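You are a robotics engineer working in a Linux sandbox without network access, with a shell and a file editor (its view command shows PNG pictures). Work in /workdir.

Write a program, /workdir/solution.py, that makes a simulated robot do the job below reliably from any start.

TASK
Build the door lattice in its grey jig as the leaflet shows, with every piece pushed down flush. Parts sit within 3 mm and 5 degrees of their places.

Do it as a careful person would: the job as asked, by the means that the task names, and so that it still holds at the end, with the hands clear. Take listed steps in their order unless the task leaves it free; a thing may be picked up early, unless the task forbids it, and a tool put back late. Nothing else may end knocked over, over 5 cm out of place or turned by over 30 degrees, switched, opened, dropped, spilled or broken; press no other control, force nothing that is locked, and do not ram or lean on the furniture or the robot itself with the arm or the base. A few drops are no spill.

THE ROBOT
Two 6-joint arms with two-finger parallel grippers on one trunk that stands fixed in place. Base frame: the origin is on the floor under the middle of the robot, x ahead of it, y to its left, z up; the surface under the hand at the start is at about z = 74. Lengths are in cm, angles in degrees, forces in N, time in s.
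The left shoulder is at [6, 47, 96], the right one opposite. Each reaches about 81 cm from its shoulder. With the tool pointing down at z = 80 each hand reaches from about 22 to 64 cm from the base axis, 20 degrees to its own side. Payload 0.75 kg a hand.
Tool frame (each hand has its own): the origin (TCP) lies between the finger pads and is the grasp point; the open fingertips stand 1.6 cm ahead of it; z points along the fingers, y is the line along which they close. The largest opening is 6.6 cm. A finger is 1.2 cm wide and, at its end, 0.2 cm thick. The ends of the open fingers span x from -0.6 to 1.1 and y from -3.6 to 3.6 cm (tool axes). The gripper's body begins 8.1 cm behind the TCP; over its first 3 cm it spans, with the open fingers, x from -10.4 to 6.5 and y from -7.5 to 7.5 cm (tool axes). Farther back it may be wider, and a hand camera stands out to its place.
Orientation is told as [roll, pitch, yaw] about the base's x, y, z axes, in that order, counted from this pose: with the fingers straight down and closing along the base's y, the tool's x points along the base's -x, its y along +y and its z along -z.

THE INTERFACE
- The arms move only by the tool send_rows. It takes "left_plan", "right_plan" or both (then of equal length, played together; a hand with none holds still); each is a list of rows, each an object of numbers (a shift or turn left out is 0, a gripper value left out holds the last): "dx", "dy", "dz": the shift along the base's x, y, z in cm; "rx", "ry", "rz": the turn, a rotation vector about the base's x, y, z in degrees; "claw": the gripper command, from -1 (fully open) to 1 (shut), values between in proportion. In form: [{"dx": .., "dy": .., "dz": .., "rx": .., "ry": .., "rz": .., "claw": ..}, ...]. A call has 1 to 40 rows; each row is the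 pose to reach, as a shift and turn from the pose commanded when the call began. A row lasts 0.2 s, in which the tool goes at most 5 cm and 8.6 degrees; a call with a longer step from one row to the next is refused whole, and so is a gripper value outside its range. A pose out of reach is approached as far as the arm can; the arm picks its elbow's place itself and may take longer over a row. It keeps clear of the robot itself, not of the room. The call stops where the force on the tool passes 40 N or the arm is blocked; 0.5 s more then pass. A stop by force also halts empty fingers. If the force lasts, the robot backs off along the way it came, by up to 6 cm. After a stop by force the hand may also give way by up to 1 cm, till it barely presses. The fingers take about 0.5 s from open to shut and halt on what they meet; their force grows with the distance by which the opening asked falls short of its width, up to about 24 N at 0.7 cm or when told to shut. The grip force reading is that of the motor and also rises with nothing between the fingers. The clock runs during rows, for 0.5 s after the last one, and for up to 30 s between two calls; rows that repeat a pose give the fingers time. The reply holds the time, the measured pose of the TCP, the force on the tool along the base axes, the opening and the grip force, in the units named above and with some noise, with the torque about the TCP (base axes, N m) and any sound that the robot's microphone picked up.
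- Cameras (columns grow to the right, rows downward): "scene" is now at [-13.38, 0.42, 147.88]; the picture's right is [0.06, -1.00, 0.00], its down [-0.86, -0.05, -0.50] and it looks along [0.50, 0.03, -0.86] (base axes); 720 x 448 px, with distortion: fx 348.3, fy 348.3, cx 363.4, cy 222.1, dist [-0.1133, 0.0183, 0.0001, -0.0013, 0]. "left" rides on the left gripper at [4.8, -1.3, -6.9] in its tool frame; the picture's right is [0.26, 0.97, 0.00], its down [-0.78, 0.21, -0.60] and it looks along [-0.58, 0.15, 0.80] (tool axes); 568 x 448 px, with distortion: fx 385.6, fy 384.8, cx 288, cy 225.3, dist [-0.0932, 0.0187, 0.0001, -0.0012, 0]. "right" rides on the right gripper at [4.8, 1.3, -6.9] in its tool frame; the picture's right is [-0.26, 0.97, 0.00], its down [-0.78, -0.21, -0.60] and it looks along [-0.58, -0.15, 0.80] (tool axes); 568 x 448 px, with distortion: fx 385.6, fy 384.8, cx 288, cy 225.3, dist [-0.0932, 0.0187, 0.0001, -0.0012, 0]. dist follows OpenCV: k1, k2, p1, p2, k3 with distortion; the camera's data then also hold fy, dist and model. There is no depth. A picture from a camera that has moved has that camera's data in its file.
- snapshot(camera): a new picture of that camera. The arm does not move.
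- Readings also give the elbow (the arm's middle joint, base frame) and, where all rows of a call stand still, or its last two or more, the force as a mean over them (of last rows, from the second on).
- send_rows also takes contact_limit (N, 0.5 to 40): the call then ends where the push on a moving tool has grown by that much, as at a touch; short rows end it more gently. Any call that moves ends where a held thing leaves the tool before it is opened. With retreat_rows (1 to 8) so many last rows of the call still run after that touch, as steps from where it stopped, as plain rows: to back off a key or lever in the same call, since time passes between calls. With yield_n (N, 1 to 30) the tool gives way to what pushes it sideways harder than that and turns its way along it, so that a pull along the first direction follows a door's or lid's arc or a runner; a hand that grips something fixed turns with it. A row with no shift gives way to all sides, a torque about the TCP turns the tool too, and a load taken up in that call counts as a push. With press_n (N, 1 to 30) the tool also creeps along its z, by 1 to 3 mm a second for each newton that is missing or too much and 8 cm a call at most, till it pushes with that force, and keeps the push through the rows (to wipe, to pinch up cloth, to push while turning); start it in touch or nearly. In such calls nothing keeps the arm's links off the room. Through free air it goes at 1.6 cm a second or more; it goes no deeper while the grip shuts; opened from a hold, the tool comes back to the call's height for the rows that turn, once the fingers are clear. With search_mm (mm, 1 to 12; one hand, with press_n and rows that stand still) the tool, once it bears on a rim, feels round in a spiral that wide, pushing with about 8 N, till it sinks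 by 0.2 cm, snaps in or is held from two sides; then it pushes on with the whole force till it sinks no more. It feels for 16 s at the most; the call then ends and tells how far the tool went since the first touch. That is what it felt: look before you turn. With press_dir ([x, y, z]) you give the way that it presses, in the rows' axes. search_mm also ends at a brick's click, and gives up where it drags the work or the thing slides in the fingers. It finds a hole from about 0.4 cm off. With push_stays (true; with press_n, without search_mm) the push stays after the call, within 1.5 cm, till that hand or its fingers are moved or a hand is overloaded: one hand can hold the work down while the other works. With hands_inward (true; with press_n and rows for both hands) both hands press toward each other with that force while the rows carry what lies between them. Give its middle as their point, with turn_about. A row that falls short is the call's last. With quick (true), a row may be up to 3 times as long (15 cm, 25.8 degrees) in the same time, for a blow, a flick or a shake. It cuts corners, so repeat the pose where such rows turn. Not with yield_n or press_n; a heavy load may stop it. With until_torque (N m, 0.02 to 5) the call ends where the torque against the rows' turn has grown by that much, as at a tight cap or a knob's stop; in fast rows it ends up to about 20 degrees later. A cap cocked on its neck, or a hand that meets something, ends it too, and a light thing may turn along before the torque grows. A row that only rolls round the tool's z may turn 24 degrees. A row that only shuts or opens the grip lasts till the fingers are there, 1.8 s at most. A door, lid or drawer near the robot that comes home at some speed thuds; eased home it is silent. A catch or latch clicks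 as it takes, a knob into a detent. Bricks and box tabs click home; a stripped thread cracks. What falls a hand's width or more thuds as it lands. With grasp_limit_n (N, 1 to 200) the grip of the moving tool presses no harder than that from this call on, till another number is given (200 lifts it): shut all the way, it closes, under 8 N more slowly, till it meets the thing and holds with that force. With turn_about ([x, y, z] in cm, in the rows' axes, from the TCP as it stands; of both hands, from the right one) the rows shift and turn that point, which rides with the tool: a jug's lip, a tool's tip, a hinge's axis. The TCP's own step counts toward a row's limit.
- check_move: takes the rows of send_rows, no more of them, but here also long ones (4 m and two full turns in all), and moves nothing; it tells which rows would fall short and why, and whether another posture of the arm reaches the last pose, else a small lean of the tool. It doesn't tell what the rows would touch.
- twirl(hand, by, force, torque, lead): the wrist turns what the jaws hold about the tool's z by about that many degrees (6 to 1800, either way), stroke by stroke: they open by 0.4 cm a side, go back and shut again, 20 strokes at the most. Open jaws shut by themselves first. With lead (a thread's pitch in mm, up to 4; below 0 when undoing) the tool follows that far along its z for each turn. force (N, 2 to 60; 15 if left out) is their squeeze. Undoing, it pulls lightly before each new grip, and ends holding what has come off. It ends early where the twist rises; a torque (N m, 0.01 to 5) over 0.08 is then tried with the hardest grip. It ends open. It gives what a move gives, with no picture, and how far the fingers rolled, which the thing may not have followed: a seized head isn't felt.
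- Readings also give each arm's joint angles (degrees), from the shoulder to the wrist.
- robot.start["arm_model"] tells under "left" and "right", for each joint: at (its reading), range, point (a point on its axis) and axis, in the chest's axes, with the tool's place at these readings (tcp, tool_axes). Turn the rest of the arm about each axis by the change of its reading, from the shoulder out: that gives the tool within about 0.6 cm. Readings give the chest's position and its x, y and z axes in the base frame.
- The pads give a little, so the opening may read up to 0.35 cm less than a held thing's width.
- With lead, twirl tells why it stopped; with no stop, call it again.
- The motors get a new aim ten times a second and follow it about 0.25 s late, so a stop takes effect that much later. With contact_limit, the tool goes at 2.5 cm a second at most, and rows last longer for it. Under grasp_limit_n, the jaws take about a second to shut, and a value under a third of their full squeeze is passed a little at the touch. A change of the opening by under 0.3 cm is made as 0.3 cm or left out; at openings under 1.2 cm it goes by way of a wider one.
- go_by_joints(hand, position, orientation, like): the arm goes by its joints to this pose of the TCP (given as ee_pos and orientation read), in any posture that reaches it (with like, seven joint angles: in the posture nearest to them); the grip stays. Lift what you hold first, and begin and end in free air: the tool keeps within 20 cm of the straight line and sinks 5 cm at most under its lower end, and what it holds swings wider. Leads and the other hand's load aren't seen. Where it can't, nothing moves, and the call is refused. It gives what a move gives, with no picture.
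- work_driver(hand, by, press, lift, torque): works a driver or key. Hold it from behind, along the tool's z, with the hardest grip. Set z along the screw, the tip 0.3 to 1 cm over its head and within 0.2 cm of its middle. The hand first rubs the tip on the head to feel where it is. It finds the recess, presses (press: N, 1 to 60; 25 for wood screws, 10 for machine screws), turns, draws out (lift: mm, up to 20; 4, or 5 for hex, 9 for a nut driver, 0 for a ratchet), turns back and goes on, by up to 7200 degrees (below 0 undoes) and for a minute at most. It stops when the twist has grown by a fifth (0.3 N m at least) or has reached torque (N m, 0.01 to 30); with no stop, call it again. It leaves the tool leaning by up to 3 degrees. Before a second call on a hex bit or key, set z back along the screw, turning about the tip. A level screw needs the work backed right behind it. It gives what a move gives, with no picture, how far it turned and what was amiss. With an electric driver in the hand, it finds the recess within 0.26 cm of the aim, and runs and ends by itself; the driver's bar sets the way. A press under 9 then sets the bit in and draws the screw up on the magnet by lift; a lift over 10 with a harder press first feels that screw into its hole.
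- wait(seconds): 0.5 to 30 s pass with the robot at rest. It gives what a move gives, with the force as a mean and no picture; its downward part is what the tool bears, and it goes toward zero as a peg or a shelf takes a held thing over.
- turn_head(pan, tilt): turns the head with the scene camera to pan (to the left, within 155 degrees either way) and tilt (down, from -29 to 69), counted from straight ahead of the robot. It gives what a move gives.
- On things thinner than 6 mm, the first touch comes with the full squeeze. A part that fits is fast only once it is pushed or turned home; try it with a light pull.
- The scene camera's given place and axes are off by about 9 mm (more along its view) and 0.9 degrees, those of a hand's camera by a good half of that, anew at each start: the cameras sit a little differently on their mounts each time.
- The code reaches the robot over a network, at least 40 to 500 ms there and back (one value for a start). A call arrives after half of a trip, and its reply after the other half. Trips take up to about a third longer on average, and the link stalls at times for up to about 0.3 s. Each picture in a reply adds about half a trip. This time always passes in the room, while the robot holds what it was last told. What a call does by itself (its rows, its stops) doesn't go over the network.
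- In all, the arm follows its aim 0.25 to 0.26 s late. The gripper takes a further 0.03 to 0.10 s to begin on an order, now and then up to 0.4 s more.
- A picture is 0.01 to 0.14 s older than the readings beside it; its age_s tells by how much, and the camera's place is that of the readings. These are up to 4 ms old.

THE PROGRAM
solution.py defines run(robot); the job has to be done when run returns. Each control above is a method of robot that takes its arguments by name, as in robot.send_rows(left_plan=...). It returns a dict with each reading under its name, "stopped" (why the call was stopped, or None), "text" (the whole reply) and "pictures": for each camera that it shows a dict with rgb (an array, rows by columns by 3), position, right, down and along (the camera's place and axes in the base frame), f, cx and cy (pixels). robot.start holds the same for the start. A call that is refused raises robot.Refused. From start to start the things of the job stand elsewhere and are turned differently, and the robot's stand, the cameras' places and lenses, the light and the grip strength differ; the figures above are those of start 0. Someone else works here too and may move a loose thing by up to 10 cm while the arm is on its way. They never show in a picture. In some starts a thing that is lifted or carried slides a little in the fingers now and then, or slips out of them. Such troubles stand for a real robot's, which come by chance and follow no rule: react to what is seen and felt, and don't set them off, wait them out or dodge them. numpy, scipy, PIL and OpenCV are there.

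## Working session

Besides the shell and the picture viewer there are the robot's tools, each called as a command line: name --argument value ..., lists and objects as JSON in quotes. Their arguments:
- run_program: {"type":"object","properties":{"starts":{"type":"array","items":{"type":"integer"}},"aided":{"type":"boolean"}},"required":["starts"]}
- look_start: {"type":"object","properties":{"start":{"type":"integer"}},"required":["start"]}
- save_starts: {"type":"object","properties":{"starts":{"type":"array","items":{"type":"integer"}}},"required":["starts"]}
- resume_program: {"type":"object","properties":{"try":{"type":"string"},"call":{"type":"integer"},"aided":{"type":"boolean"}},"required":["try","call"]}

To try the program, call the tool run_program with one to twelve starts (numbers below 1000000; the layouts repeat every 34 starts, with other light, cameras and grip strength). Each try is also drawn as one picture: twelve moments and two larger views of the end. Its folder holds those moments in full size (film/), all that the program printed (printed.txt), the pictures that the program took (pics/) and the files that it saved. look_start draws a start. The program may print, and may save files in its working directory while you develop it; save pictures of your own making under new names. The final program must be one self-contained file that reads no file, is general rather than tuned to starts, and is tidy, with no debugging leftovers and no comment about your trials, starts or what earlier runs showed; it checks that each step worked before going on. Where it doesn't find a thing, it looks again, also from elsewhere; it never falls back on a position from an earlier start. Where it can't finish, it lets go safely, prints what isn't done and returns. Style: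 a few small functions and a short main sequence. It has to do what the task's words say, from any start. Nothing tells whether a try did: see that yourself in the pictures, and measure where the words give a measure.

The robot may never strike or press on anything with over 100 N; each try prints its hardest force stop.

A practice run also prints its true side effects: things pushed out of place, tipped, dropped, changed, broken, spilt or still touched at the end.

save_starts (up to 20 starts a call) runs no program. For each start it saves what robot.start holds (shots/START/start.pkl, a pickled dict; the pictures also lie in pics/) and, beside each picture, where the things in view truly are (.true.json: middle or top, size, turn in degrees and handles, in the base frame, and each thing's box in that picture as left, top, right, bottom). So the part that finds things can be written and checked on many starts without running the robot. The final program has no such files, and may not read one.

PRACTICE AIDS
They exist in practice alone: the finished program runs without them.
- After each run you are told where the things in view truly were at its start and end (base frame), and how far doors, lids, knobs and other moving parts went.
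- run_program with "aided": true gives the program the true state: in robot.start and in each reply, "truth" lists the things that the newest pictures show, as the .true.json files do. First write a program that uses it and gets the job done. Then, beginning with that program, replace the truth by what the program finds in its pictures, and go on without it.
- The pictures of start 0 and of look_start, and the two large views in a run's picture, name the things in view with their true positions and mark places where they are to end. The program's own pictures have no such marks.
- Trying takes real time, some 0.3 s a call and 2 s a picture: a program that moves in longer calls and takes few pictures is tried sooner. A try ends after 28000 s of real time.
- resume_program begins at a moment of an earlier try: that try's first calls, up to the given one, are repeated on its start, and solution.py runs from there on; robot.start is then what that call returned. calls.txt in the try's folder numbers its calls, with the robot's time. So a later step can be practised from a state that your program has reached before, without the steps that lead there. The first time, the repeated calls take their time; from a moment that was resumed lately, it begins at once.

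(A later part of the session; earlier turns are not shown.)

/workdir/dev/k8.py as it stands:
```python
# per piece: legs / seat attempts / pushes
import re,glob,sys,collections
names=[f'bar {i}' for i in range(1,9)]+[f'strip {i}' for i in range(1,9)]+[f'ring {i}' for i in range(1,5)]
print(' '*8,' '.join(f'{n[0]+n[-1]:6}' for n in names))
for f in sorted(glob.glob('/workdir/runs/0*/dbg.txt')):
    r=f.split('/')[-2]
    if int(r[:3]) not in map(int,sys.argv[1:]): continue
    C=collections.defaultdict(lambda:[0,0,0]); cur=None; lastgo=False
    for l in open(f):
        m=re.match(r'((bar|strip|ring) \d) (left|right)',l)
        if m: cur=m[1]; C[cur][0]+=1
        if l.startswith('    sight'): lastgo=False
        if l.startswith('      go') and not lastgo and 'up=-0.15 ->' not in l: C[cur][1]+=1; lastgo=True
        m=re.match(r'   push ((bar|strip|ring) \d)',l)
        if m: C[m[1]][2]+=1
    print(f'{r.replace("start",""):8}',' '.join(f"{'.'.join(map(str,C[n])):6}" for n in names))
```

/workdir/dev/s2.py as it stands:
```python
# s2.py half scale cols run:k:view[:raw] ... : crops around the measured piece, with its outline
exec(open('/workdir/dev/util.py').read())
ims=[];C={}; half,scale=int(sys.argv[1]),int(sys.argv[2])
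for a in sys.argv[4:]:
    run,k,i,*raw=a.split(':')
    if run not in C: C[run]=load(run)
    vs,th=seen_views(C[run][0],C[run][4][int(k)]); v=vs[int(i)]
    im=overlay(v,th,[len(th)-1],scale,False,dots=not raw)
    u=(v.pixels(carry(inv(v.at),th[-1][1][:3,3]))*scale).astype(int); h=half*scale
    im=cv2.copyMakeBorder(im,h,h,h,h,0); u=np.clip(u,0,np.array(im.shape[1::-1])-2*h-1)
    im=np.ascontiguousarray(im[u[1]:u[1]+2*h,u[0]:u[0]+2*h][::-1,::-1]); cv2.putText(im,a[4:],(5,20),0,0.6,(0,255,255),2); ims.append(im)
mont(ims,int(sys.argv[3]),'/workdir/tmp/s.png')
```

run_program --starts '[142,136,116,141,145,146,147,148,149,150,151,152]'

```text
start 142: the program ran to its end; ended at 3055 s after 1538 calls; force stops 0; side effects: none; picture: runs/061_start142/film.png
truly, at the start (base frame, cm): 
truly, at the end (base frame, cm): frame bar middle [66.5, -3.0, 76.0], turned -90.0 degrees; lattice strip middle [59.6, -3.0, 76.0], turned -90.0 degrees; lattice strip middle [53.0, -3.0, 76.0], turned -90.0 degrees; frame bar middle [46.1, -3.0, 76.0], turned -90.0 degrees; frame bar middle [56.3, 7.2, 76.0], turned 0.0 degrees; lattice strip middle [56.3, 0.3, 76.0], turned 0.0 degrees; lattice strip middle [56.3, -6.3, 76.0], turned -180.0 degrees; frame bar middle [56.3, -13.2, 76.1], turned 180.0 degrees; diagonal brace middle [62.9, 3.6, 76.0], turned 46.0 degrees; diagonal brace middle [62.9, 3.6, 76.0], turned 135.0 degrees; diagonal brace middle [62.9, -9.6, 76.0], turned -45.0 degrees; diagonal brace middle [62.9, -9.6, 76.2], turned 45.0 degrees; diagonal brace middle [49.7, 3.6, 76.0], turned 134.0 degrees; diagonal brace middle [49.7, 3.6, 76.1], turned 45.0 degrees; diagonal brace middle [49.7, -9.6, 76.0], turned 45.0 degrees; diagonal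 brace middle [49.7, -9.6, 76.0], turned 135.0 degrees
All pieces sit flush in the jig. calls 1538 stops 1 ['RISEN strip 6 (np.float64(0.01822403226118217), array([0.46, 0.28]))', 'ring 2: ring 2 is not in the fingers', 'ring 4: the right arm was stopped']

start 136: the program ran to its end; ended at 2919 s after 1569 calls; force stops 0; side effects: none; picture: runs/061_start136/film.png
truly, at the start (base frame, cm): 
truly, at the end (base frame, cm): frame bar middle [66.5, -3.0, 76.0], turned -90.0 degrees; lattice strip middle [59.6, -3.0, 76.0], turned -90.0 degrees; lattice strip middle [53.0, -3.0, 76.0], turned -90.0 degrees; frame bar middle [46.1, -3.0, 76.0], turned -90.0 degrees; frame bar middle [56.3, 7.2, 76.1], turned 0.0 degrees; lattice strip middle [56.3, 0.3, 76.0], turned 0.0 degrees; lattice strip middle [56.3, -6.3, 76.0], turned 180.0 degrees; frame bar middle [56.3, -13.2, 76.0], turned -180.0 degrees; diagonal brace middle [62.9, 3.6, 76.0], turned 45.0 degrees; diagonal brace middle [62.9, 3.6, 76.0], turned 135.0 degrees; diagonal brace middle [62.9, -9.6, 76.0], turned -45.0 degrees; diagonal brace middle [62.9, -9.6, 76.0], turned 45.0 degrees; diagonal brace middle [49.7, 3.6, 76.0], turned 135.0 degrees; diagonal brace middle [49.7, 3.6, 76.0], turned 45.0 degrees; diagonal brace middle [49.7, -9.6, 76.0], turned 45.0 degrees; diagonal brace middle [49.7, -9.6, 76.0], turned 135.0 degrees
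All pieces sit flush in the jig. calls 1569 stops 1 ['bar 6: the left arm was stopped']

start 116: the program ran to its end; ended at 3098 s after 1576 calls; force stops 1, the hardest at 40 N; side effects: none; picture: runs/061_start116/film.png
truly, at the start (base frame, cm): 
truly, at the end (base frame, cm): frame bar middle [66.5, -3.0, 76.0], turned -90.0 degrees; lattice strip middle [59.6, -3.0, 76.0], turned -90.0 degrees; lattice strip middle [53.0, -3.1, 76.0], turned -90.0 degrees; frame bar middle [46.1, -3.1, 76.0], turned -90.0 degrees; frame bar middle [56.3, 7.2, 76.1], turned 0.0 degrees; lattice strip middle [56.3, 0.3, 76.0], turned 0.0 degrees; lattice strip middle [56.3, -6.3, 76.0], turned 180.0 degrees; frame bar middle [56.3, -13.2, 76.0], turned 0.0 degrees; diagonal brace middle [62.9, 3.5, 76.0], turned 45.0 degrees; diagonal brace middle [62.9, 3.6, 76.0], turned 135.0 degrees; diagonal brace middle [62.9, -9.6, 76.0], turned -45.0 degrees; diagonal brace middle [62.9, -9.6, 76.0], turned 45.0 degrees; diagonal brace middle [49.7, 3.6, 76.0], turned 135.0 degrees; diagonal brace middle [49.8, 3.6, 76.1], turned 45.0 degrees; diagonal brace middle [49.7, -9.6, 76.0], turned 45.0 degrees; diagonal brace middle [49.7, -9.7, 76.0], turned -45.0 degrees
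All pieces sit flush in the jig. calls 1576 stops 5 ['bar 1: the left arm was stopped', 'bar 8: the right arm was stopped', 'bar 8: the right arm was stopped']

start 141: the program ran to its end; ended at 2637 s after 1308 calls; force stops 0; side effects: none; picture: runs/061_start141/film.png
truly, at the start (base frame, cm): 
truly, at the end (base frame, cm): frame bar middle [66.5, -3.0, 76.0], turned -90.0 degrees; lattice strip middle [59.6, -3.0, 76.0], turned -90.0 degrees; lattice strip middle [53.0, -3.0, 76.0], turned -90.0 degrees; frame bar middle [46.1, -3.0, 76.0], turned -90.0 degrees; frame bar middle [56.3, 7.2, 76.1], turned 0.0 degrees; lattice strip middle [56.3, 0.3, 76.1], turned 0.0 degrees; lattice strip middle [56.3, -6.3, 76.1], turned -180.0 degrees; frame bar middle [56.3, -13.2, 76.0], turned 180.0 degrees; diagonal brace middle [62.9, 3.6, 76.0], turned 46.0 degrees; diagonal brace middle [62.9, 3.6, 76.0], turned 135.0 degrees; diagonal brace middle [62.9, -9.6, 76.0], turned -45.0 degrees; diagonal brace middle [62.9, -9.6, 76.0], turned 45.0 degrees; diagonal brace middle [49.7, 3.6, 76.0], turned 135.0 degrees; diagonal brace middle [49.7, 3.6, 76.0], turned 45.0 degrees; diagonal brace middle [49.7, -9.6, 76.0], turned 45.0 degrees; diagonal brace middle [49.7, -9.6, 76.0], turned -45.0 degrees
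All pieces sit flush in the jig. calls 1308 stops 0 []

start 145: the program ran to its end; ended at 2705 s after 1563 calls; force stops 0; side effects: none; picture: runs/061_start145/film.png
truly, at the start (base frame, cm): 
truly, at the end (base frame, cm): frame bar middle [66.5, -3.0, 76.0], turned -90.0 degrees; lattice strip middle [59.6, -3.0, 76.0], turned -90.0 degrees; lattice strip middle [53.0, -3.0, 76.0], turned -90.0 degrees; frame bar middle [46.1, -3.0, 76.0], turned -90.0 degrees; frame bar middle [56.3, 7.2, 76.1], turned 0.0 degrees; lattice strip middle [56.3, 0.3, 76.1], turned 0.0 degrees; lattice strip middle [56.3, -6.3, 76.0], turned 180.0 degrees; frame bar middle [56.3, -13.2, 76.0], turned -180.0 degrees; diagonal brace middle [62.8, 3.6, 76.0], turned 45.0 degrees; diagonal brace middle [62.8, 3.6, 76.1], turned 135.0 degrees; diagonal brace middle [62.9, -9.6, 76.0], turned -45.0 degrees; diagonal brace middle [62.8, -9.6, 76.0], turned 46.0 degrees; diagonal brace middle [49.7, 3.6, 76.0], turned 135.0 degrees; diagonal brace middle [49.7, 3.6, 76.0], turned 45.0 degrees; diagonal brace middle [49.7, -9.6, 76.0], turned 45.0 degrees; diagonal brace middle [49.7, -9.6, 76.0], turned -46.0 degrees
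All pieces sit flush in the jig. calls 1563 stops 0 []

start 146: the program ran to its end; ended at 4000 s after 2248 calls; force stops 3, the hardest at 61 N; side effects: none; picture: runs/061_start146/film.png
truly, at the start (base frame, cm): 
truly, at the end (base frame, cm): 
Not flush in the jig: bar 1, strip 5, strip 6, strip 7, strip 8, ring 1, ring 2, ring 3, ring 4. calls 2248 stops 13 ['bar 2: the right arm was stopped', 'strip 5: the left arm was stopped', 'RISEN bar 1 (np.float64(0.026751796703058047), array([ 0.  , -0.02]))', 'bar 1: the left arm was stopped', 'bar 1: bar 1 is not in the fingers', 'bar 1: the right arm was stopped', 'bar 1: the right arm was stopped', 'bar 1: the right arm was stopped', 'bar 1: no hand reaches bar 1', 'strip 5: bar 1 does not go in', 'strip 5: no hand reaches strip 5', 'strip 5: no hand reaches strip 5', 'strip 5: no hand reaches strip 5', 'RISEN bar 1 (inf, array([-4.02, -1.63]))', 'bar 1: bar 1 is not in the fingers', 'bar 1: no hand reaches bar 1', 'bar 1: no hand reaches bar 1', 'bar 1: no hand reaches bar 1', 'bar 1: no hand reaches bar 1', 'bar 1: no hand reaches bar 1', 'bar 1: no hand reaches bar 1', 'bar 1: no hand reaches bar 1', 'bar 1: no hand reaches bar 1', 'bar 1: no hand reaches bar 1', 'strip 5: bar 1 does not go in', 'strip 5: no hand reaches strip 5', 'strip 5: no hand reaches strip 5', 'strip 5: no hand reaches strip 5', 'Stopped: strip 5 does not go in.']

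start 147: the program ran to its end; ended at 1727 s after 880 calls; force stops 0; side effects: none; picture: runs/061_start147/film.png
truly, at the start (base frame, cm): 
truly, at the end (base frame, cm): 
Not flush in the jig: strip 1, strip 2, strip 3, strip 4, strip 5, strip 6, strip 7, strip 8, ring 1, ring 2, ring 3, ring 4. calls 880 stops 0 ['bar 3: bar 3 is not in the fingers', 'bar 3: bar 3 is not in the fingers', 'bar 3: bar 3 is not in the fingers', 'strip 1: strip 1 is not in the fingers', 'RISEN bar 5 (np.float64(0.024150650030543574), array([0.22, 0.13]))', 'RISEN bar 7 (np.float64(0.05232678782377333), array([-0.06,  0.73]))', 'strip 1: no hand reaches strip 1', 'strip 1: no hand reaches strip 1', 'strip 1: no hand reaches strip 1', 'strip 1: no hand reaches strip 1', 'strip 1: no hand reaches strip 1', 'strip 1: no hand reaches strip 1', 'strip 1: no hand reaches strip 1', 'strip 1: no hand reaches strip 1', 'Stopped: strip 1 does not go in.']

start 148: the program ran to its end; ended at 2212 s after 1278 calls; force stops 0; side effects: none; picture: runs/061_start148/film.png
truly, at the start (base frame, cm): 
truly, at the end (base frame, cm): frame bar middle [66.5, -3.0, 76.0], turned -90.0 degrees; lattice strip middle [59.6, -3.0, 76.0], turned -90.0 degrees; lattice strip middle [53.0, -3.0, 76.0], turned -90.0 degrees; frame bar middle [46.1, -3.0, 76.0], turned -90.0 degrees; frame bar middle [56.3, 7.2, 76.0], turned 0.0 degrees; lattice strip middle [56.3, 0.3, 76.0], turned 0.0 degrees; lattice strip middle [56.3, -6.3, 76.1], turned -180.0 degrees; frame bar middle [56.3, -13.2, 76.0], turned -180.0 degrees; diagonal brace middle [62.9, 3.6, 76.0], turned 46.0 degrees; diagonal brace middle [62.9, 3.6, 76.0], turned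 135.0 degrees; diagonal brace middle [62.9, -9.6, 76.1], turned -45.0 degrees; diagonal brace middle [62.9, -9.6, 76.0], turned 45.0 degrees; diagonal brace middle [49.7, 3.6, 76.0], turned 135.0 degrees; diagonal brace middle [49.7, 3.6, 76.0], turned 45.0 degrees; diagonal brace middle [49.7, -9.6, 76.0], turned 45.0 degrees; diagonal brace middle [49.7, -9.6, 76.0], turned -45.0 degrees
All pieces sit flush in the jig. calls 1278 stops 0 []

start 149: the program ran to its end; ended at 2314 s after 1341 calls; force stops 0; side effects: none; picture: runs/061_start149/film.png
truly, at the start (base frame, cm): 
truly, at the end (base frame, cm): frame bar middle [66.5, -3.0, 76.0], turned -90.0 degrees; lattice strip middle [59.6, -3.0, 76.0], turned -90.0 degrees; lattice strip middle [53.0, -3.0, 76.0], turned -90.0 degrees; frame bar middle [46.1, -3.0, 76.0], turned -90.0 degrees; frame bar middle [56.3, 7.2, 76.1], turned 0.0 degrees; lattice strip middle [56.3, 0.3, 76.1], turned 0.0 degrees; lattice strip middle [56.3, -6.3, 76.0], turned 180.0 degrees; frame bar middle [56.3, -13.2, 76.1], turned -180.0 degrees; diagonal brace middle [62.8, 3.6, 76.0], turned 45.0 degrees; diagonal brace middle [62.8, 3.6, 76.0], turned 135.0 degrees; diagonal brace middle [62.9, -9.6, 76.0], turned -45.0 degrees; diagonal brace middle [62.9, -9.6, 76.0], turned 45.0 degrees; diagonal brace middle [49.7, 3.6, 76.0], turned 135.0 degrees; diagonal brace middle [49.7, 3.6, 76.0], turned 45.0 degrees; diagonal brace middle [49.7, -9.6, 76.0], turned 45.0 degrees; diagonal brace middle [49.7, -9.6, 76.0], turned -45.0 degrees
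All pieces sit flush in the jig. calls 1341 stops 0 ['RISEN strip 5 (np.float64(0.0), array([0., 0.]))']

start 150: the program ran to its end; ended at 2466 s after 1353 calls; force stops 0; side effects: none; picture: runs/061_start150/film.png
truly, at the start (base frame, cm): 
truly, at the end (base frame, cm): frame bar middle [66.5, -3.0, 76.0], turned -90.0 degrees; lattice strip middle [59.6, -3.0, 76.0], turned -90.0 degrees; lattice strip middle [53.0, -3.0, 76.0], turned -90.0 degrees; frame bar middle [46.1, -3.0, 76.0], turned -90.0 degrees; frame bar middle [56.3, 7.2, 76.0], turned 0.0 degrees; lattice strip middle [56.3, 0.3, 76.0], turned 0.0 degrees; lattice strip middle [56.3, -6.3, 76.0], turned 180.0 degrees; frame bar middle [56.3, -13.2, 76.0], turned 180.0 degrees; diagonal brace middle [62.9, 3.6, 76.0], turned 45.0 degrees; diagonal brace middle [62.9, 3.6, 76.0], turned 135.0 degrees; diagonal brace middle [62.9, -9.6, 76.0], turned -45.0 degrees; diagonal brace middle [62.9, -9.6, 76.1], turned 46.0 degrees; diagonal brace middle [49.7, 3.6, 76.0], turned 135.0 degrees; diagonal brace middle [49.7, 3.6, 76.1], turned 45.0 degrees; diagonal brace middle [49.7, -9.6, 76.0], turned 45.0 degrees; diagonal brace middle [49.7, -9.6, 76.0], turned -45.0 degrees
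All pieces sit flush in the jig. calls 1353 stops 0 ['bar 1: bar 1 is not in the fingers', 'RISEN strip 6 (np.float64(0.0), array([0.08, 0.08]))']

start 151: the program ran to its end; ended at 2202 s after 1324 calls; force stops 0; side effects: none; picture: runs/061_start151/film.png
truly, at the start (base frame, cm): 
truly, at the end (base frame, cm): frame bar middle [66.5, -3.0, 76.0], turned -90.0 degrees; lattice strip middle [59.6, -3.0, 76.0], turned -90.0 degrees; lattice strip middle [53.0, -3.0, 76.0], turned -90.0 degrees; frame bar middle [46.1, -3.0, 76.0], turned -90.0 degrees; frame bar middle [56.3, 7.2, 76.0], turned 0.0 degrees; lattice strip middle [56.3, 0.3, 76.0], turned 0.0 degrees; lattice strip middle [56.3, -6.3, 76.1], turned -180.0 degrees; frame bar middle [56.3, -13.2, 76.0], turned 180.0 degrees; diagonal brace middle [62.9, 3.6, 76.0], turned 45.0 degrees; diagonal brace middle [62.9, 3.6, 76.0], turned 135.0 degrees; diagonal brace middle [62.9, -9.6, 76.0], turned -45.0 degrees; diagonal brace middle [62.9, -9.6, 76.1], turned 46.0 degrees; diagonal brace middle [49.7, 3.6, 76.0], turned 135.0 degrees; diagonal brace middle [49.7, 3.6, 76.0], turned 45.0 degrees; diagonal brace middle [49.7, -9.6, 76.0], turned 45.0 degrees; diagonal brace middle [49.7, -9.6, 76.0], turned -45.0 degrees
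All pieces sit flush in the jig. calls 1324 stops 0 ['RISEN strip 6 (np.float64(0.04851888250931379), array([0.04, 0.21]))']

start 152: the program ran to its end; ended at 2932 s after 1378 calls; force stops 0; side effects: none; picture: runs/061_start152/film.png
truly, at the start (base frame, cm): 
truly, at the end (base frame, cm): frame bar middle [66.5, -3.0, 76.0], turned -90.0 degrees; lattice strip middle [59.6, -3.0, 76.0], turned -90.0 degrees; lattice strip middle [53.0, -3.0, 76.0], turned -90.0 degrees; frame bar middle [46.1, -3.0, 76.0], turned -90.0 degrees; frame bar middle [56.3, 7.2, 76.0], turned 0.0 degrees; lattice strip middle [56.3, 0.3, 76.0], turned 0.0 degrees; lattice strip middle [56.3, -6.3, 76.0], turned -180.0 degrees; frame bar middle [56.3, -13.2, 76.0], turned 180.0 degrees; diagonal brace middle [62.9, 3.6, 76.0], turned 45.0 degrees; diagonal brace middle [62.8, 3.6, 76.0], turned 135.0 degrees; diagonal brace middle [62.9, -9.6, 76.0], turned -46.0 degrees; diagonal brace middle [62.9, -9.6, 76.0], turned 45.0 degrees; diagonal brace middle [49.7, 3.6, 76.0], turned 135.0 degrees; diagonal brace middle [49.7, 3.6, 76.1], turned 45.0 degrees; diagonal brace middle [49.7, -9.6, 76.0], turned 45.0 degrees; diagonal brace middle [49.7, -9.6, 76.0], turned -45.0 degrees
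All pieces sit flush in the jig. calls 1378 stops 1 ['bar 3: the left arm was stopped']
```

```bash
cd /workdir; grep -H "STOP\|SAYS\|end stop" runs/061_*/dbg.txt | cut -c10-260; python3 dev/k8.py 61
```

```text
start116/dbg.txt:  end stop left 69.9 70.15324046463239 69.9
start116/dbg.txt:  end stop right 68.7 67.38091797253225 67.08091797253225
start116/dbg.txt:   STOP 71 stopped in row 15 (left hand): the held thing left the tool; the commanded pose is now the measured one
start116/dbg.txt:   STOP 562 stopped in row 10 (right hand): the held thing left the tool; the commanded pose is now the measured one
start116/dbg.txt:   STOP 593 stopped in row 6 (right hand): the held thing left the tool; the commanded pose is now the measured one
start116/dbg.txt:   SAYS 1102 left hand out of reach, approached as far as the arm can: row 1 (row 1: joint 2 at its end (1 is at the shoulder); short by 1.1 cm and 0.0 degrees)
start116/dbg.txt:   STOP 1234 stopped in row 1 (right hand): the force on the tool passed its limit at 40 N (the readings are from after the stop); the commanded pose is now the measured one
start136/dbg.txt:  end stop left 69.9 70.30832623052707 69.9
start136/dbg.txt:  end stop right 69.9 70.94908826381979 69.9
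start136/dbg.txt:   STOP 572 stopped in row 4 (left hand): the held thing left the tool; the commanded pose is now the measured one
start141/dbg.txt:  end stop left 69.9 70.25936747814588 69.9
start141/dbg.txt:  end stop right 69.30000000000001 68.14053325757621 67.84053325757621
start142/dbg.txt:  end stop left 69.9 70.20896790277338 69.9
start142/dbg.txt:  end stop right 69.9 70.38018963672579 69.9
start142/dbg.txt:   STOP 1473 stopped in row 13 (right hand): the force on the tool changed by as much as was asked; the commanded pose now lies on the row's line, as far along as the tool got
start145/dbg.txt:  end stop left 69.9 70.39553205542296 69.9
start145/dbg.txt:  end stop right 69.9 70.37017022965578 69.9
start146/dbg.txt:  end stop left 69.9 70.44275214595086 69.9
start146/dbg.txt:  end stop right 69.9 70.34955401427005 69.9
start146/dbg.txt:   STOP 147 stopped in row 7 (right hand): the held thing left the tool; the commanded pose is now the measured one
start146/dbg.txt:   SAYS 1231 left hand out of reach, approached as far as the arm can: row 3 (row 3: joint 2 at its end (1 is at the shoulder); short by 0.6 cm and 1.0 degrees)
start146/dbg.txt:   STOP 1304 stopped in row 16 (left hand): the held thing left the tool; the commanded pose is now the measured one
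start146/dbg.txt:   STOP 1374 stopped in row 7 (left hand): the force on the tool passed its limit at 61 N (the readings are from after the stop); the commanded pose is now the measured one
start146/dbg.txt:   STOP 1379 stopped in row 5 (left hand): the held thing left the tool; the commanded pose is now the measured one
start146/dbg.txt:   SAYS 1380 heard: thud
start146/dbg.txt:   STOP 1486 stopped in row 12 (right hand): the force on the tool passed its limit at 43 N (the readings are from after the stop); the commanded pose is now the measured one
start146/dbg.txt:   STOP 1556 stopped in row 12 (left hand): the arm was blocked (hand on something outside); the commanded pose is now the measured one
start146/dbg.txt:   STOP 1568 stopped in row 39 (right hand): the force on the tool passed its limit at 40 N (the readings are from after the stop); the commanded pose is now the measured one
start146/dbg.txt:   STOP 1628 stopped in row 5 (right hand): the held thing left the tool; the commanded pose is now the measured one
start146/dbg.txt:   SAYS 1679 heard: thud
start146/dbg.txt:   STOP 1730 stopped in row 14 (right hand): the arm was blocked (hand on something outside); the commanded pose is now the measured one
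start146/dbg.txt:   STOP 1746 stopped in row 40 (right hand): the arm was blocked (hand on something outside); the commanded pose is now the measured one
start147/dbg.txt:  end stop left 69.9 70.40486687049814 69.9
start147/dbg.txt:  end stop right 69.9 69.93968443387293 69.9
start148/dbg.txt:  end stop left 69.9 70.50302409465266 69.9
start148/dbg.txt:  end stop right 69.9 70.37853002622322 69.9
start149/dbg.txt:  end stop left 69.9 70.06318870798263 69.9
start149/dbg.txt:  end stop right 69.9 70.53705337635272 69.9
start150/dbg.txt:  end stop left 69.9 70.08723044304539 69.9
start150/dbg.txt:  end stop right 68.10000000000001 67.2110507816249 66.91105078162491
start151/dbg.txt:  end stop left 69.9 70.35730637597761 69.9
start151/dbg.txt:  end stop right 69.9 70.22753132190803 69.9
start152/dbg.txt:  end stop left 69.9 70.63248548852584 69.9
start152/dbg.txt:  end stop right 68.7 67.89143520957145 67.59143520957146
start152/dbg.txt:   STOP 175 stopped in row 4 (left hand): the held thing left the tool; the commanded pose is now the measured one
         b1     b2     b3     b4     b5     b6     b7     b8     s1     s2     s3     s4     s5     s6     s7     s8     r1     r2     r3     r4    
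061_116  3.1.0  2.1.0  1.1.0  1.1.0  1.2.5  1.2.0  2.2.1  9.2.1  1.1.3  1.1.1  2.1.3  1.1.1  3.2.1  1.1.1  2.1.2  1.1.1  1.1.0  1.1.0  1.1.0  1.1.0 
061_136  2.1.0  2.1.0  1.1.0  1.1.0  2.3.13 2.2.1  2.2.1  2.2.1  1.1.1  1.1.1  2.2.1  1.1.3  2.1.1  1.2.4  1.1.1  1.2.1  1.1.0  1.1.0  1.1.0  1.1.0 
061_141  2.1.0  2.1.0  1.1.0  1.1.0  1.2.4  1.2.1  2.2.2  2.2.1  1.1.2  1.1.2  2.1.2  1.1.1  2.1.2  1.1.1  1.1.1  1.1.1  1.1.0  1.1.0  2.1.0  1.1.0 
061_142  2.1.0  2.1.0  1.1.0  1.1.0  1.2.4  1.2.1  2.2.1  2.2.0  1.1.3  1.1.3  2.1.1  1.1.1  2.1.1  1.1.4  1.1.1  2.2.2  1.1.0  2.1.0  1.1.0  3.2.5 
061_145  2.1.0  2.1.0  1.1.0  1.1.0  1.2.5  1.2.4  2.2.1  2.2.1  1.1.1  2.2.3  2.1.1  1.1.1  2.1.3  1.1.4  1.1.1  1.1.5  1.1.1  1.1.0  1.1.0  1.1.0 
061_146  22.1.0 4.2.0  1.1.0  1.1.0  2.4.13 2.3.1  2.2.0  2.2.1  1.1.3  1.1.1  2.1.3  1.1.1  4.3.0  0.0.0  0.0.0  0.0.0  0.0.0  0.0.0  0.0.0  0.0.0 
061_147  2.1.0  2.1.0  6.2.0  1.1.0  1.2.5  1.2.1  2.2.2  2.2.1  3.1.1  0.0.0  0.0.0  0.0.0  0.0.0  0.0.0  0.0.0  0.0.0  0.0.0  0.0.0  0.0.0  0.0.0 
061_148  2.1.0  2.1.0  1.1.0  1.1.0  1.2.8  1.2.1  2.2.1  2.2.1  1.1.3  1.1.1  2.1.1  1.1.1  2.1.1  1.1.1  1.1.1  1.1.1  1.1.0  1.1.0  1.1.0  1.1.0 
061_149  2.1.0  2.1.0  1.1.0  1.1.0  1.2.4  1.2.1  2.2.1  2.2.1  1.1.3  1.1.2  2.1.2  1.1.1  2.1.3  1.1.2  1.1.1  1.1.1  1.1.0  1.1.0  1.1.1  1.1.0 
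061_150  3.1.0  2.1.0  1.1.0  1.1.0  1.2.4  1.2.1  2.2.1  2.3.1  1.1.2  1.1.1  2.2.1  1.1.1  2.1.1  1.1.4  1.1.1  1.1.1  1.1.0  1.1.0  1.1.0  2.1.0 
061_151  2.1.0  2.1.0  1.1.0  1.1.0  1.2.7  1.2.1  2.2.1  2.2.1  1.3.1  1.1.3  2.1.2  1.1.1  2.1.1  1.1.1  1.1.1  1.1.1  1.1.0  1.1.0  1.1.0  1.1.0 
061_152  2.1.0  2.1.0  2.1.0  1.1.0  1.2.6  1.2.1  2.2.1  2.2.1  1.1.1  1.1.3  2.1.3  1.1.1  2.1.2  1.2.1  1.1.1  1.1.1  1.1.0  1.1.0  1.1.0  1.1.1 
```

```bash
cd /workdir && python3 dev/k3.py 061_start146 'strip 5' 12 900; python3 dev/k3.py 061_start147 'strip 1' 12 1100
```

```text
== 061_start146 strip 5
right (0, 0.0, 0.0, 180, 10) ->-20.,0. c8.2: M99 0.92(4.3,-17.6,-1.00 y0 p-0 r-0) g0.42 S100 0.86(-20.0,-0.0,2.89 y-90 p-0 r-0)
left (0, 2.7, 0.0, 180, 30) ->6.6,6.6 c3.9: M101 0.99(-20.0,0.1,-1.30 y-90 p-0 r0) g0.39 S102 0.88(7.1,7.0,2.76 y135 p-0 r-1) S103 0.92(6.5,6.7,1.37 y135 p-6 r-0) !!SAYS 1231 left hand out of reach, approached as far as the arm can: row 3 (row 3: joint 2 at its end (1 is at  S104 0.95(-20.2,-0.0,3.14 y135 p-5 r-0)
left (0, 2.7, 0.0, 180, 30) ->6.6,6.6 c4.5: M105 1.0(-19.8,0.0,-1.30 y135 p0 r0) g0.39 S106 0.79(6.6,7.0,2.66 y135 p-0 r-0) S107 0.71(6.4,6.6,2.16 y135 p-8 r-0) S108 0.69(5.7,7.4,3.34 y135 p-3 r-0) !!STOP 1304 stopped in row 16 (left hand): the held thing left the tool; the commanded pose is now the measured  T:e left arm was stopped M109 0.24(-19.4,-0.4,-1.50 y142 p-10 r2) k0.99 k0.99 M110 0.57(-21.1,-9.0,-0.40 y-4 p-14 r-4)
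right (0, 0.0, 0.0, 0, 0) ->-20.,0. c7.9: M111 0.39(-21.3,-9.2,-0.34 y-6 p-14 r175) M112 0.47(10.2,-0.0,-0.10 y90 p0 r-1) M113 0.1(3.3,0.0,-0.33 y90 p-0 r-0) M114 0.1(-3.3,-0.0,-0.15 y90 p-1 r-1) M115 0.11(-10.3,-0.0,0.15 y90 p0 r2) M116 0.2(0.0,10.2,-0.03 y-0 p-0 r1) M117 0.13(0.0,3.3,0.07 y-0 p-2 r0) M118 0.12(0.0,-3.3,-0.22 y-0 p1 r-1) M119 0.2(-0.0,-10.2,-0.08 y-0 p-0 r0) M120 0.06(6.6,6.6,0.45 y45 p2 r0) M121 0.1(6.6,-6.6,0.37 y-45 p1 r-0) M122 0.12(-6.6,6.6,0.43 y135 p-2 r0) M123 0.11(-6.6,-6.6,0.62 y-135 p0 r-0) M124 0.4(10.2,0.0,0.09 y90 p-0 r4) M125 0.0(11.1,0.4,-0.59 y90 p-0 r4) M126 0.45(10.7,-0.1,-0.21 y91 p1 r1) k0.64 k0.87 M127 0.7(-3.0,-7.2,1.45 y67 p-1 r178) M128 0.76(-3.0,-7.2,1.45 y67 p-1 r178) g1.12 S129 0.38(-20.2,0.2,2.60 y0 p-0 r-135) !!STOP 1374 stopped in row 7 (left hand): the force on the tool passed its limit at 61 N (the readings are from  !!STOP 1379 stopped 
== 061_start147 strip 1
right (0, 2.7, 0.0, 180, 47) ->6.6,6.6 c9.5: M60 0.95(-7.7,-17.6,-1.00 y-0 p0 r0) g0.4 S61 0.86(6.6,6.7,3.13 y-135 p-1 r0) S62 0.88(6.6,6.7,1.27 y-135 p-3 r0) M63 0.98(6.7,6.6,0.70 y45 p9 r-5) P M64 0.81(6.8,6.4,0.54 y42 p11 r5)
left (0, 2.2, -0.3, -90, 44) ->6.6,6.6 c15.2: M65 0.46(6.8,6.5,0.56 y42 p11 r5) M66 0.8(6.8,6.5,0.55 y42 p11 r7)
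left (0, 2.2, -0.3, -90, 47) ->6.6,6.6 c15.2: M67 0.51(6.8,6.5,0.56 y42 p11 r7) TH0.65 -0.01 -0.01 -0.01 g0.0 T: is not in the fingers M69 0.93(10.2,-0.0,-0.13 y90 p0 r0) M70 0.99(3.3,-0.0,-0.05 y90 p0 r-2) M71 0.98(-3.3,-0.0,-0.13 y90 p-0 r0) M72 0.97(-10.2,-0.0,-0.05 y90 p0 r5) M73 0.97(0.0,10.2,0.07 y0 p0 r2) M74 0.96(0.0,3.3,-0.09 y-0 p-0 r1) M75 0.84(0.0,-3.3,0.24 y0 p-2 r-0) M76 1.0(0.0,-10.2,-0.12 y0 p-0 r-0) M77 0.96(0.0,10.2,0.10 y0 p0 r2) P M78 0.98(0.0,10.2,-0.08 y0 p-0 r1) M79 0.84(0.1,-3.3,0.26 y0 p-2 r-1) P M80 0.97(0.1,-3.3,-0.06 y0 p0 r1) M81 0.0(7.7,6.8,-0.50 y40 p4 r-1) k0.93 M82 0.88(7.3,6.6,0.29 y37 p12 r81) T:o hand reaches strip 1 M83 0.87(7.3,6.6,0.28 y37 p12 r81) T:o hand reaches strip 1 M84 0.91(7.3,6.6,0.28 y37 p12 r81) T:o hand reaches strip 1 M85 0.9(7.3,6.6,0.28 y37 p13 r80) T:o hand reaches strip 1 M86 0.94(10.2,-0.0,-0.09 y90 p-0 r0) M87 1.0(3.3,-0.0,-0.05 y90 p-0 r-2) M88 1.0(-3.3,-0.0,-0.11 y90 p0 r1) M89 0.99(-10.2,-0.0,-0.08 y90 p0 r6) M90 0.99(0.0,10.2,-0.10 y0 p-0 r1) M91 0.99(0.0,3.3,-0.10 y-0 p-0 r1) M92 0.99(0.0,-3.3,-0.05 y0 p0 r0) M93 1.0(0.0
```

```bash
cd /workdir && n=$(grep -n "^strip 5 left" runs/061_start146/dbg.txt | head -1 | cut -d: -f1); sed -n "$n,+110p" runs/061_start146/dbg.txt | cut -c1-190 | grep -v "look \|  # " | sed 's/along=.*ahead/RUB ahead/; s/left=\[.*\] ->/->/' | head -90
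```

```text
strip 5 left (0, 2.7, 0.0, 180, 30) [ 6.6  6.6 -0.1] 3.9
    measure strip 5 0.99 [-0.07  0.02 -0.    0.02  0.01 -0.17] [-19.98   0.07  -1.3    0.02  -0.01 -90.17]
      settle [ 0.11  0.12 -0.13]
      settle [ 0.11  0.15 -0.07]
      settle [-0.07  0.12 -0.14]
      gripped 0.39 [-0.4  -0.35 -0.06  0.18 -0.36 -0.42]
POINT strip 5 held+ 1199
    sight strip 5 0.88 [-0.05 -0.02 -0.01 -0.04 -0.86  0.07] [  7.11   7.02   2.76  -0.75  -0.46 134.67]
      settle [ 0.03  0.17 -0.28]
      settle [ 0.27 -0.07  0.05]
      settle [ 0.18  0.02 -0.25]
      settle [-0.    0.11 -0.18]
      go up=1.05 -> [-0.02  0.01  1.46 -0.25 -0.41 -0.48] 1.48
      go up=1.33 down=2 -> [-0.02  0.02  1.46 -0.34 -0.41 -0.53] 1.48
      go up=1.33 down=2 -> [-0.02  0.03  1.46 -0.34 -0.41 -0.54] 1.48
      go RUB ahead=[ 1. -1.  0.  0.  0.] -> [-0.05 -0.    1.29 -0.34 -0.41 -0.53] 1.31
      go up=1.16 down=2 -> [-0.05 -0.02  1.25 -0.17 -0.3  -0.41] 1.27
      go RUB ahead=[ 1. -1.  0.  0.  0.] -> [-0.03 -0.    1.32 -0.41 -0.62 -0.42] 1.36
      go up=1.21 down=2 -> [-0.04  0.    1.29 -0.41 -0.62 -0.42] 1.33
      go RUB ahead=[ 1.5 -1.5  0.   0.   0. ] -> [-0.02 -0.04  1.05 -0.33 -0.61 -0.54] 1.08
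      go up=0.98 ahead=0 left=0 down=0 -> [-0.04 -0.04  1.04 -0.34 -0.51 -0.53] 1.07
    sight strip 5 0.92 [ 0.08 -0.   -0.1  -0.05 -6.39 -0.03] [  6.53   6.66   1.37  -7.     2.49 134.4 ]
      settle [-0.26  0.15  0.4 ]
      settle [-0.28  0.16  0.45]
      settle [-0.29  0.18  0.41]
      settle [-0.34  0.44  0.26]
      go up=1.05 -> [ 0.65 -0.06  2.   -0.51  1.15 -0.02] 1.94
      go up=1.79 down=2 -> [ 0.57  0.04  2.81 -0.2   0.79 -0.52] 2.77
      go up=2.62 down=2 -> [ 0.54  0.12  3.58 -0.44  0.37 -0.6 ] 3.56
   SAYS 1231 left hand out of reach, approached as far as the arm can: row 3 (row 3: joint 2 at its end (1 is at the shoulder); short by 0.6 cm and 1.0 degrees)
   hold down right -3.3 1.5 [  3.93 -14.65  29.83]
      settle [0.09 0.2  0.25]
      settle [-0.13 -0.05 -0.14]
      settle [-0.03 -0.15 -0.12]
      settle [-0.03 -0.13 -0.13]
      press 2 [ 0.29 -0.12  0.13]
      press 9 [ 0.35 -0.15  0.02]
    sight strip 5 0.95 [-0.05  0.06 -0.03 -0.37 -5.08 -0.25] [-20.18  -0.     3.14  -6.19   1.94 134.88]
      settle [-0.   -0.   -0.13]
      go up=-0.15 -> [-0.06 -0.12  0.09 -0.06  0.14  0.24] 0.08
strip 5 left (0, 2.7, 0.0, 180, 30) [ 6.6  6.6 -0.1] 4.5
    measure strip 5 1.0 [-0.17 -0.17 -0.    0.09 -0.01  0.38] [-19.76   0.    -1.3    0.05   0.1  135.38]
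      settle [ 0.06 -0.02  0.07]
      gripped 0.39 [-0.19 -0.07 -0.19  0.09  0.01 -0.3 ]
POINT strip 5 held++ 1262
    sight strip 5 0.79 [-0.06 -0.01 -0.01 -0.03 -0.43  0.17] [  6.63   7.04   2.66  -0.21  -0.04 135.07]
      settle [0.2  0.1  0.54]
      settle [ 0.24 -0.09  0.52]
      settle [ 0.21 -0.01  0.18]
      settle [ 0.17 -0.02  0.01]
      go up=1.05 -> [ 0.11  0.07  1.67 -0.05  0.71  0.25] 1.64
      go up=1.49 down=2 -> [ 0.2   0.12  1.64 -0.02  0.22  0.1 ] 1.63
      go up=1.48 down=2 -> [ 0.31  0.1   1.62 -0.01  0.11  0.31] 1.62
      go RUB ahead=[ 1. -1.  0.  0.  0.] -> [ 0.33  0.09  1.6  -0.11  0.2   0.38] 1.59
      go up=1.44 down=2 -> [ 0.3   0.11  1.6  -0.01  0.03 -0.01] 1.6
      go RUB ahead=[ 1.5 -1.5  0.   0.   0. ] -> [ 0.29  0.11  1.55 -0.09  0.01  0.24] 1.55
      go up=1.4 down=2 -> [ 0.29  0.13  1.55 -0.01  0.11  0.31] 1.55
      go RUB ahead=[ 2. -2.  0.  0.  0.] -> [ 0.3   0.14  1.51 -0.02  0.13  0.01] 1.5
      go up=1.35 down=2 -> [ 0.3   0.1   1.51 -0.27  0.09  0.26] 1.5
      go RUB ahead=[ 2.2 -2.2  0.   0.   0. ] -> [ 0.39  0.08  1.51 -0.27 -0.09  0.05] 1.51
      go up=1.41 ahead=0 left=0 down=0 -> [ 0.16  0.11  1.73 -0.27  0.11  0.02] 1.73
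    sight strip 5 0.71 [-0.03  0.01 -0.08 -0.04 -8.34 -0.18] [  6.4    6.61   2.16 -10.05   3.86 134.99]
   hold down right -3.3 1.5 [  5.24 -19.54  29.69]
      settle [-0.02 -0.09  0.06]
      press 2 [0.25 0.09 0.15]
      press 9 [0.29 0.05 0.03]
      press 16 [ 0.17 -0.17  0.06]
    sight strip 5 0.69 [ 0.01  0.02 -0.07 -0.05 -2.57  0.03] [  5.73   7.44   3.34  -3.96   1.02 135.18]
   STOP 1304 stopped in row 16 (left hand): the held thing left the tool; the commanded pose is now the measured one
strip 5: the left arm was stopped
    measure strip 5 0.24 [-0.62 -0.13 -0.6   1.31  9.78  7.36] [-19.35  -0.42  -1.5  -11.17   6.51 141.8 ]
    seek strip 5 -19.9 -0.1 0.99 [-23.27  -9.38   1.04  -0.08   1.87 -27.47]
    seek strip 5 -23.3 -9.4 0.99 [-21.56  -8.45  -0.1   -0.05   6.77   0.4 ]
    measure strip 5 0.57 [ 0.53 -0.59 -0.24 -3.26  6.99 -3.89] [-21.06  -9.04  -0.4   -3.57  13.74  -3.3 ]
strip 5 right (0, 0.0, 0.0, 0, 0) [-20.    0.   -1.3] 7.9
    measure strip 5 0.39 [ -0.19  -0.23  -0.01 179.9   -3.46  -0.15] [-21.26  -9.25  -0.34 174.64  -8.4  -21.11]
    measure bar 1 0.47 [-0.   -0.01  0.01  0.29 -0.04  0.01] [10.19 -0.02 -0.1  -0.42 -0.55 90.  ]
```

```bash
cd /workdir && n=$(grep -n "^strip 1 right" runs/061_start147/dbg.txt | head -1 | cut -d: -f1); sed -n "$n,+70p" runs/061_start147/dbg.txt | cut -c1-190 | grep -v "look \|  # " | sed 's/along=.*ahead/RUB ahead/; s/left=\[.*\] ->/->/' | head -50
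```

```text
strip 1 right (0, 2.7, 0.0, 180, 47) [ 6.6  6.6 -0.1] 9.5
    measure strip 1 0.95 [-0.    0.01  0.    0.   -0.06 -0.1 ] [ -7.7  -17.59  -1.     0.    -0.06  -0.1 ]
      settle [0.06 0.03 0.04]
      gripped 0.4 [ 0.18 -0.23 -0.02  0.25  0.46 -0.16]
POINT strip 1 held 675
    sight strip 1 0.86 [-0.07  0.02 -0.05 -0.03 -1.23 -0.09] [   6.64    6.67    3.13    1.78    0.22 -134.88]
      settle [ 0.08 -0.03  0.07]
      go up=1.05 -> [-0.1  -0.01  1.49  0.03 -0.06  0.06] 1.49
      go up=1.34 down=2 -> [ 0.04 -0.01  1.18 -0.02 -0.17  0.21] 1.19
      go up=1.09 ahead=0 left=0 down=0 -> [-0.09 -0.05  1.22  0.02  0.24  0.05] 1.21
    sight strip 1 0.88 [-0.01  0.01 -0.12  0.19 -3.19 -0.11] [   6.63    6.69    1.27    4.01    1.43 -135.05]
    measure strip 1 0.98 [ 0.03 -0.04  0.8  -4.63 -9.27 -0.01] [  6.65   6.59   0.7   -0.75 -10.6   44.86]
   push strip 1 left [2.2 0.  0.8] [-11.51 -42.97 -28.5 ] 26
      settle [ 0.24 -0.13  0.65]
      settle [-0.12  0.15 -0.59]
      settle [-0.09 -0.14 -0.01]
      settle [-0.    0.16 -0.11]
      press 2 [-0.01  0.09  0.91]
      press 9 [0.04 0.03 0.91]
      press 16 [0.01 0.04 0.86]
      press 26 [-0.09  0.14  0.69]
      press 26 [-0.19  0.17  0.59]
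    measure strip 1 0.81 [  0.05  -0.27   0.64   4.55 -11.06  -2.18] [ 6.83  6.44  0.54  8.63 -8.68 42.65]
strip 1 left (0, 2.2, -0.3, -90, 44) [ 6.6  6.6 -0.1] 15.2
    measure strip 1 0.46 [ 0.02  0.05  0.01  0.04 -0.06 -0.46] [ 6.8   6.49  0.56  8.73 -8.68 42.19]
    measure strip 1 0.8 [ -0.     0.03   1.45   7.04 -11.01   0.45] [ 6.8   6.46  0.55 10.79 -7.9  42.62]
strip 1 left (0, 2.2, -0.3, -90, 47) [ 6.6  6.6 -0.1] 15.2
    measure strip 1 0.51 [ 0.01  0.05  0.01  0.01 -0.04 -0.1 ] [ 6.78  6.51  0.56 10.82 -7.92 42.51]
      settle [-0.11  0.02 -0.04]
    thread strip 1 0.65 [-0.01 -0.01 -0.01  2.15 -0.52  0.51] [ 6.78  6.49  0.55 13.03 -7.67 43.14]
      settle [ 0.18 -0.04  0.29]
      settle [-0.04 -0.01 -0.08]
      threaded [ 0.5   0.09  0.26 -0.31  0.24 -0.26] 4.39
      gripped 0.0 [-0.07 -0.32 -0.02  0.17  0.01 -0.13]
strip 1: strip 1 is not in the fingers
    measure bar 1 0.93 [ 0.   -0.    0.    0.57 -0.    0.  ] [10.19 -0.03 -0.13  0.21  0.17 90.01]
    measure bar 2 0.99 [-0.    0.03  0.08 -1.31 -0.11  0.  ] [ 3.27 -0.02 -0.05 -1.21 -1.47 89.98]
    measure bar 3 0.98 [-0.02  0.01 -0.03  0.08  0.09  0.05] [-3.31 -0.02 -0.13 -0.    0.13 90.05]
    measure bar 4 0.97 [-0.02  0.03  0.05  4.61 -0.06  0.09] [-10.23  -0.02  -0.05   3.66   3.57  90.04]
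    measure bar 5 0.97 [ 0.02 -0.    0.05  1.75 -0.2   0.08] [ 0.02 10.2   0.07  1.75 -0.2   0.08]
    measure bar 6 0.96 [ 0.03 -0.02 -0.    1.45  0.04 -0.06] [ 0.03  3.28 -0.09  1.45  0.04 -0.06]
```

```bash
cd /workdir && python3 dev/s2.py 110 2 4 061_start146:103:0:r 061_start146:106:0:r 061_start146:107:0:r 061_start146:108:0:r 061_start146:104:0:r 061_start146:109:0:r 061_start147:62:0:r 061_start147:63:0:r 061_start147:63:1:r 061_start147:64:0:r 061_start147:64:1:r 061_start147:82:0:r
```

```text
(no output)
```

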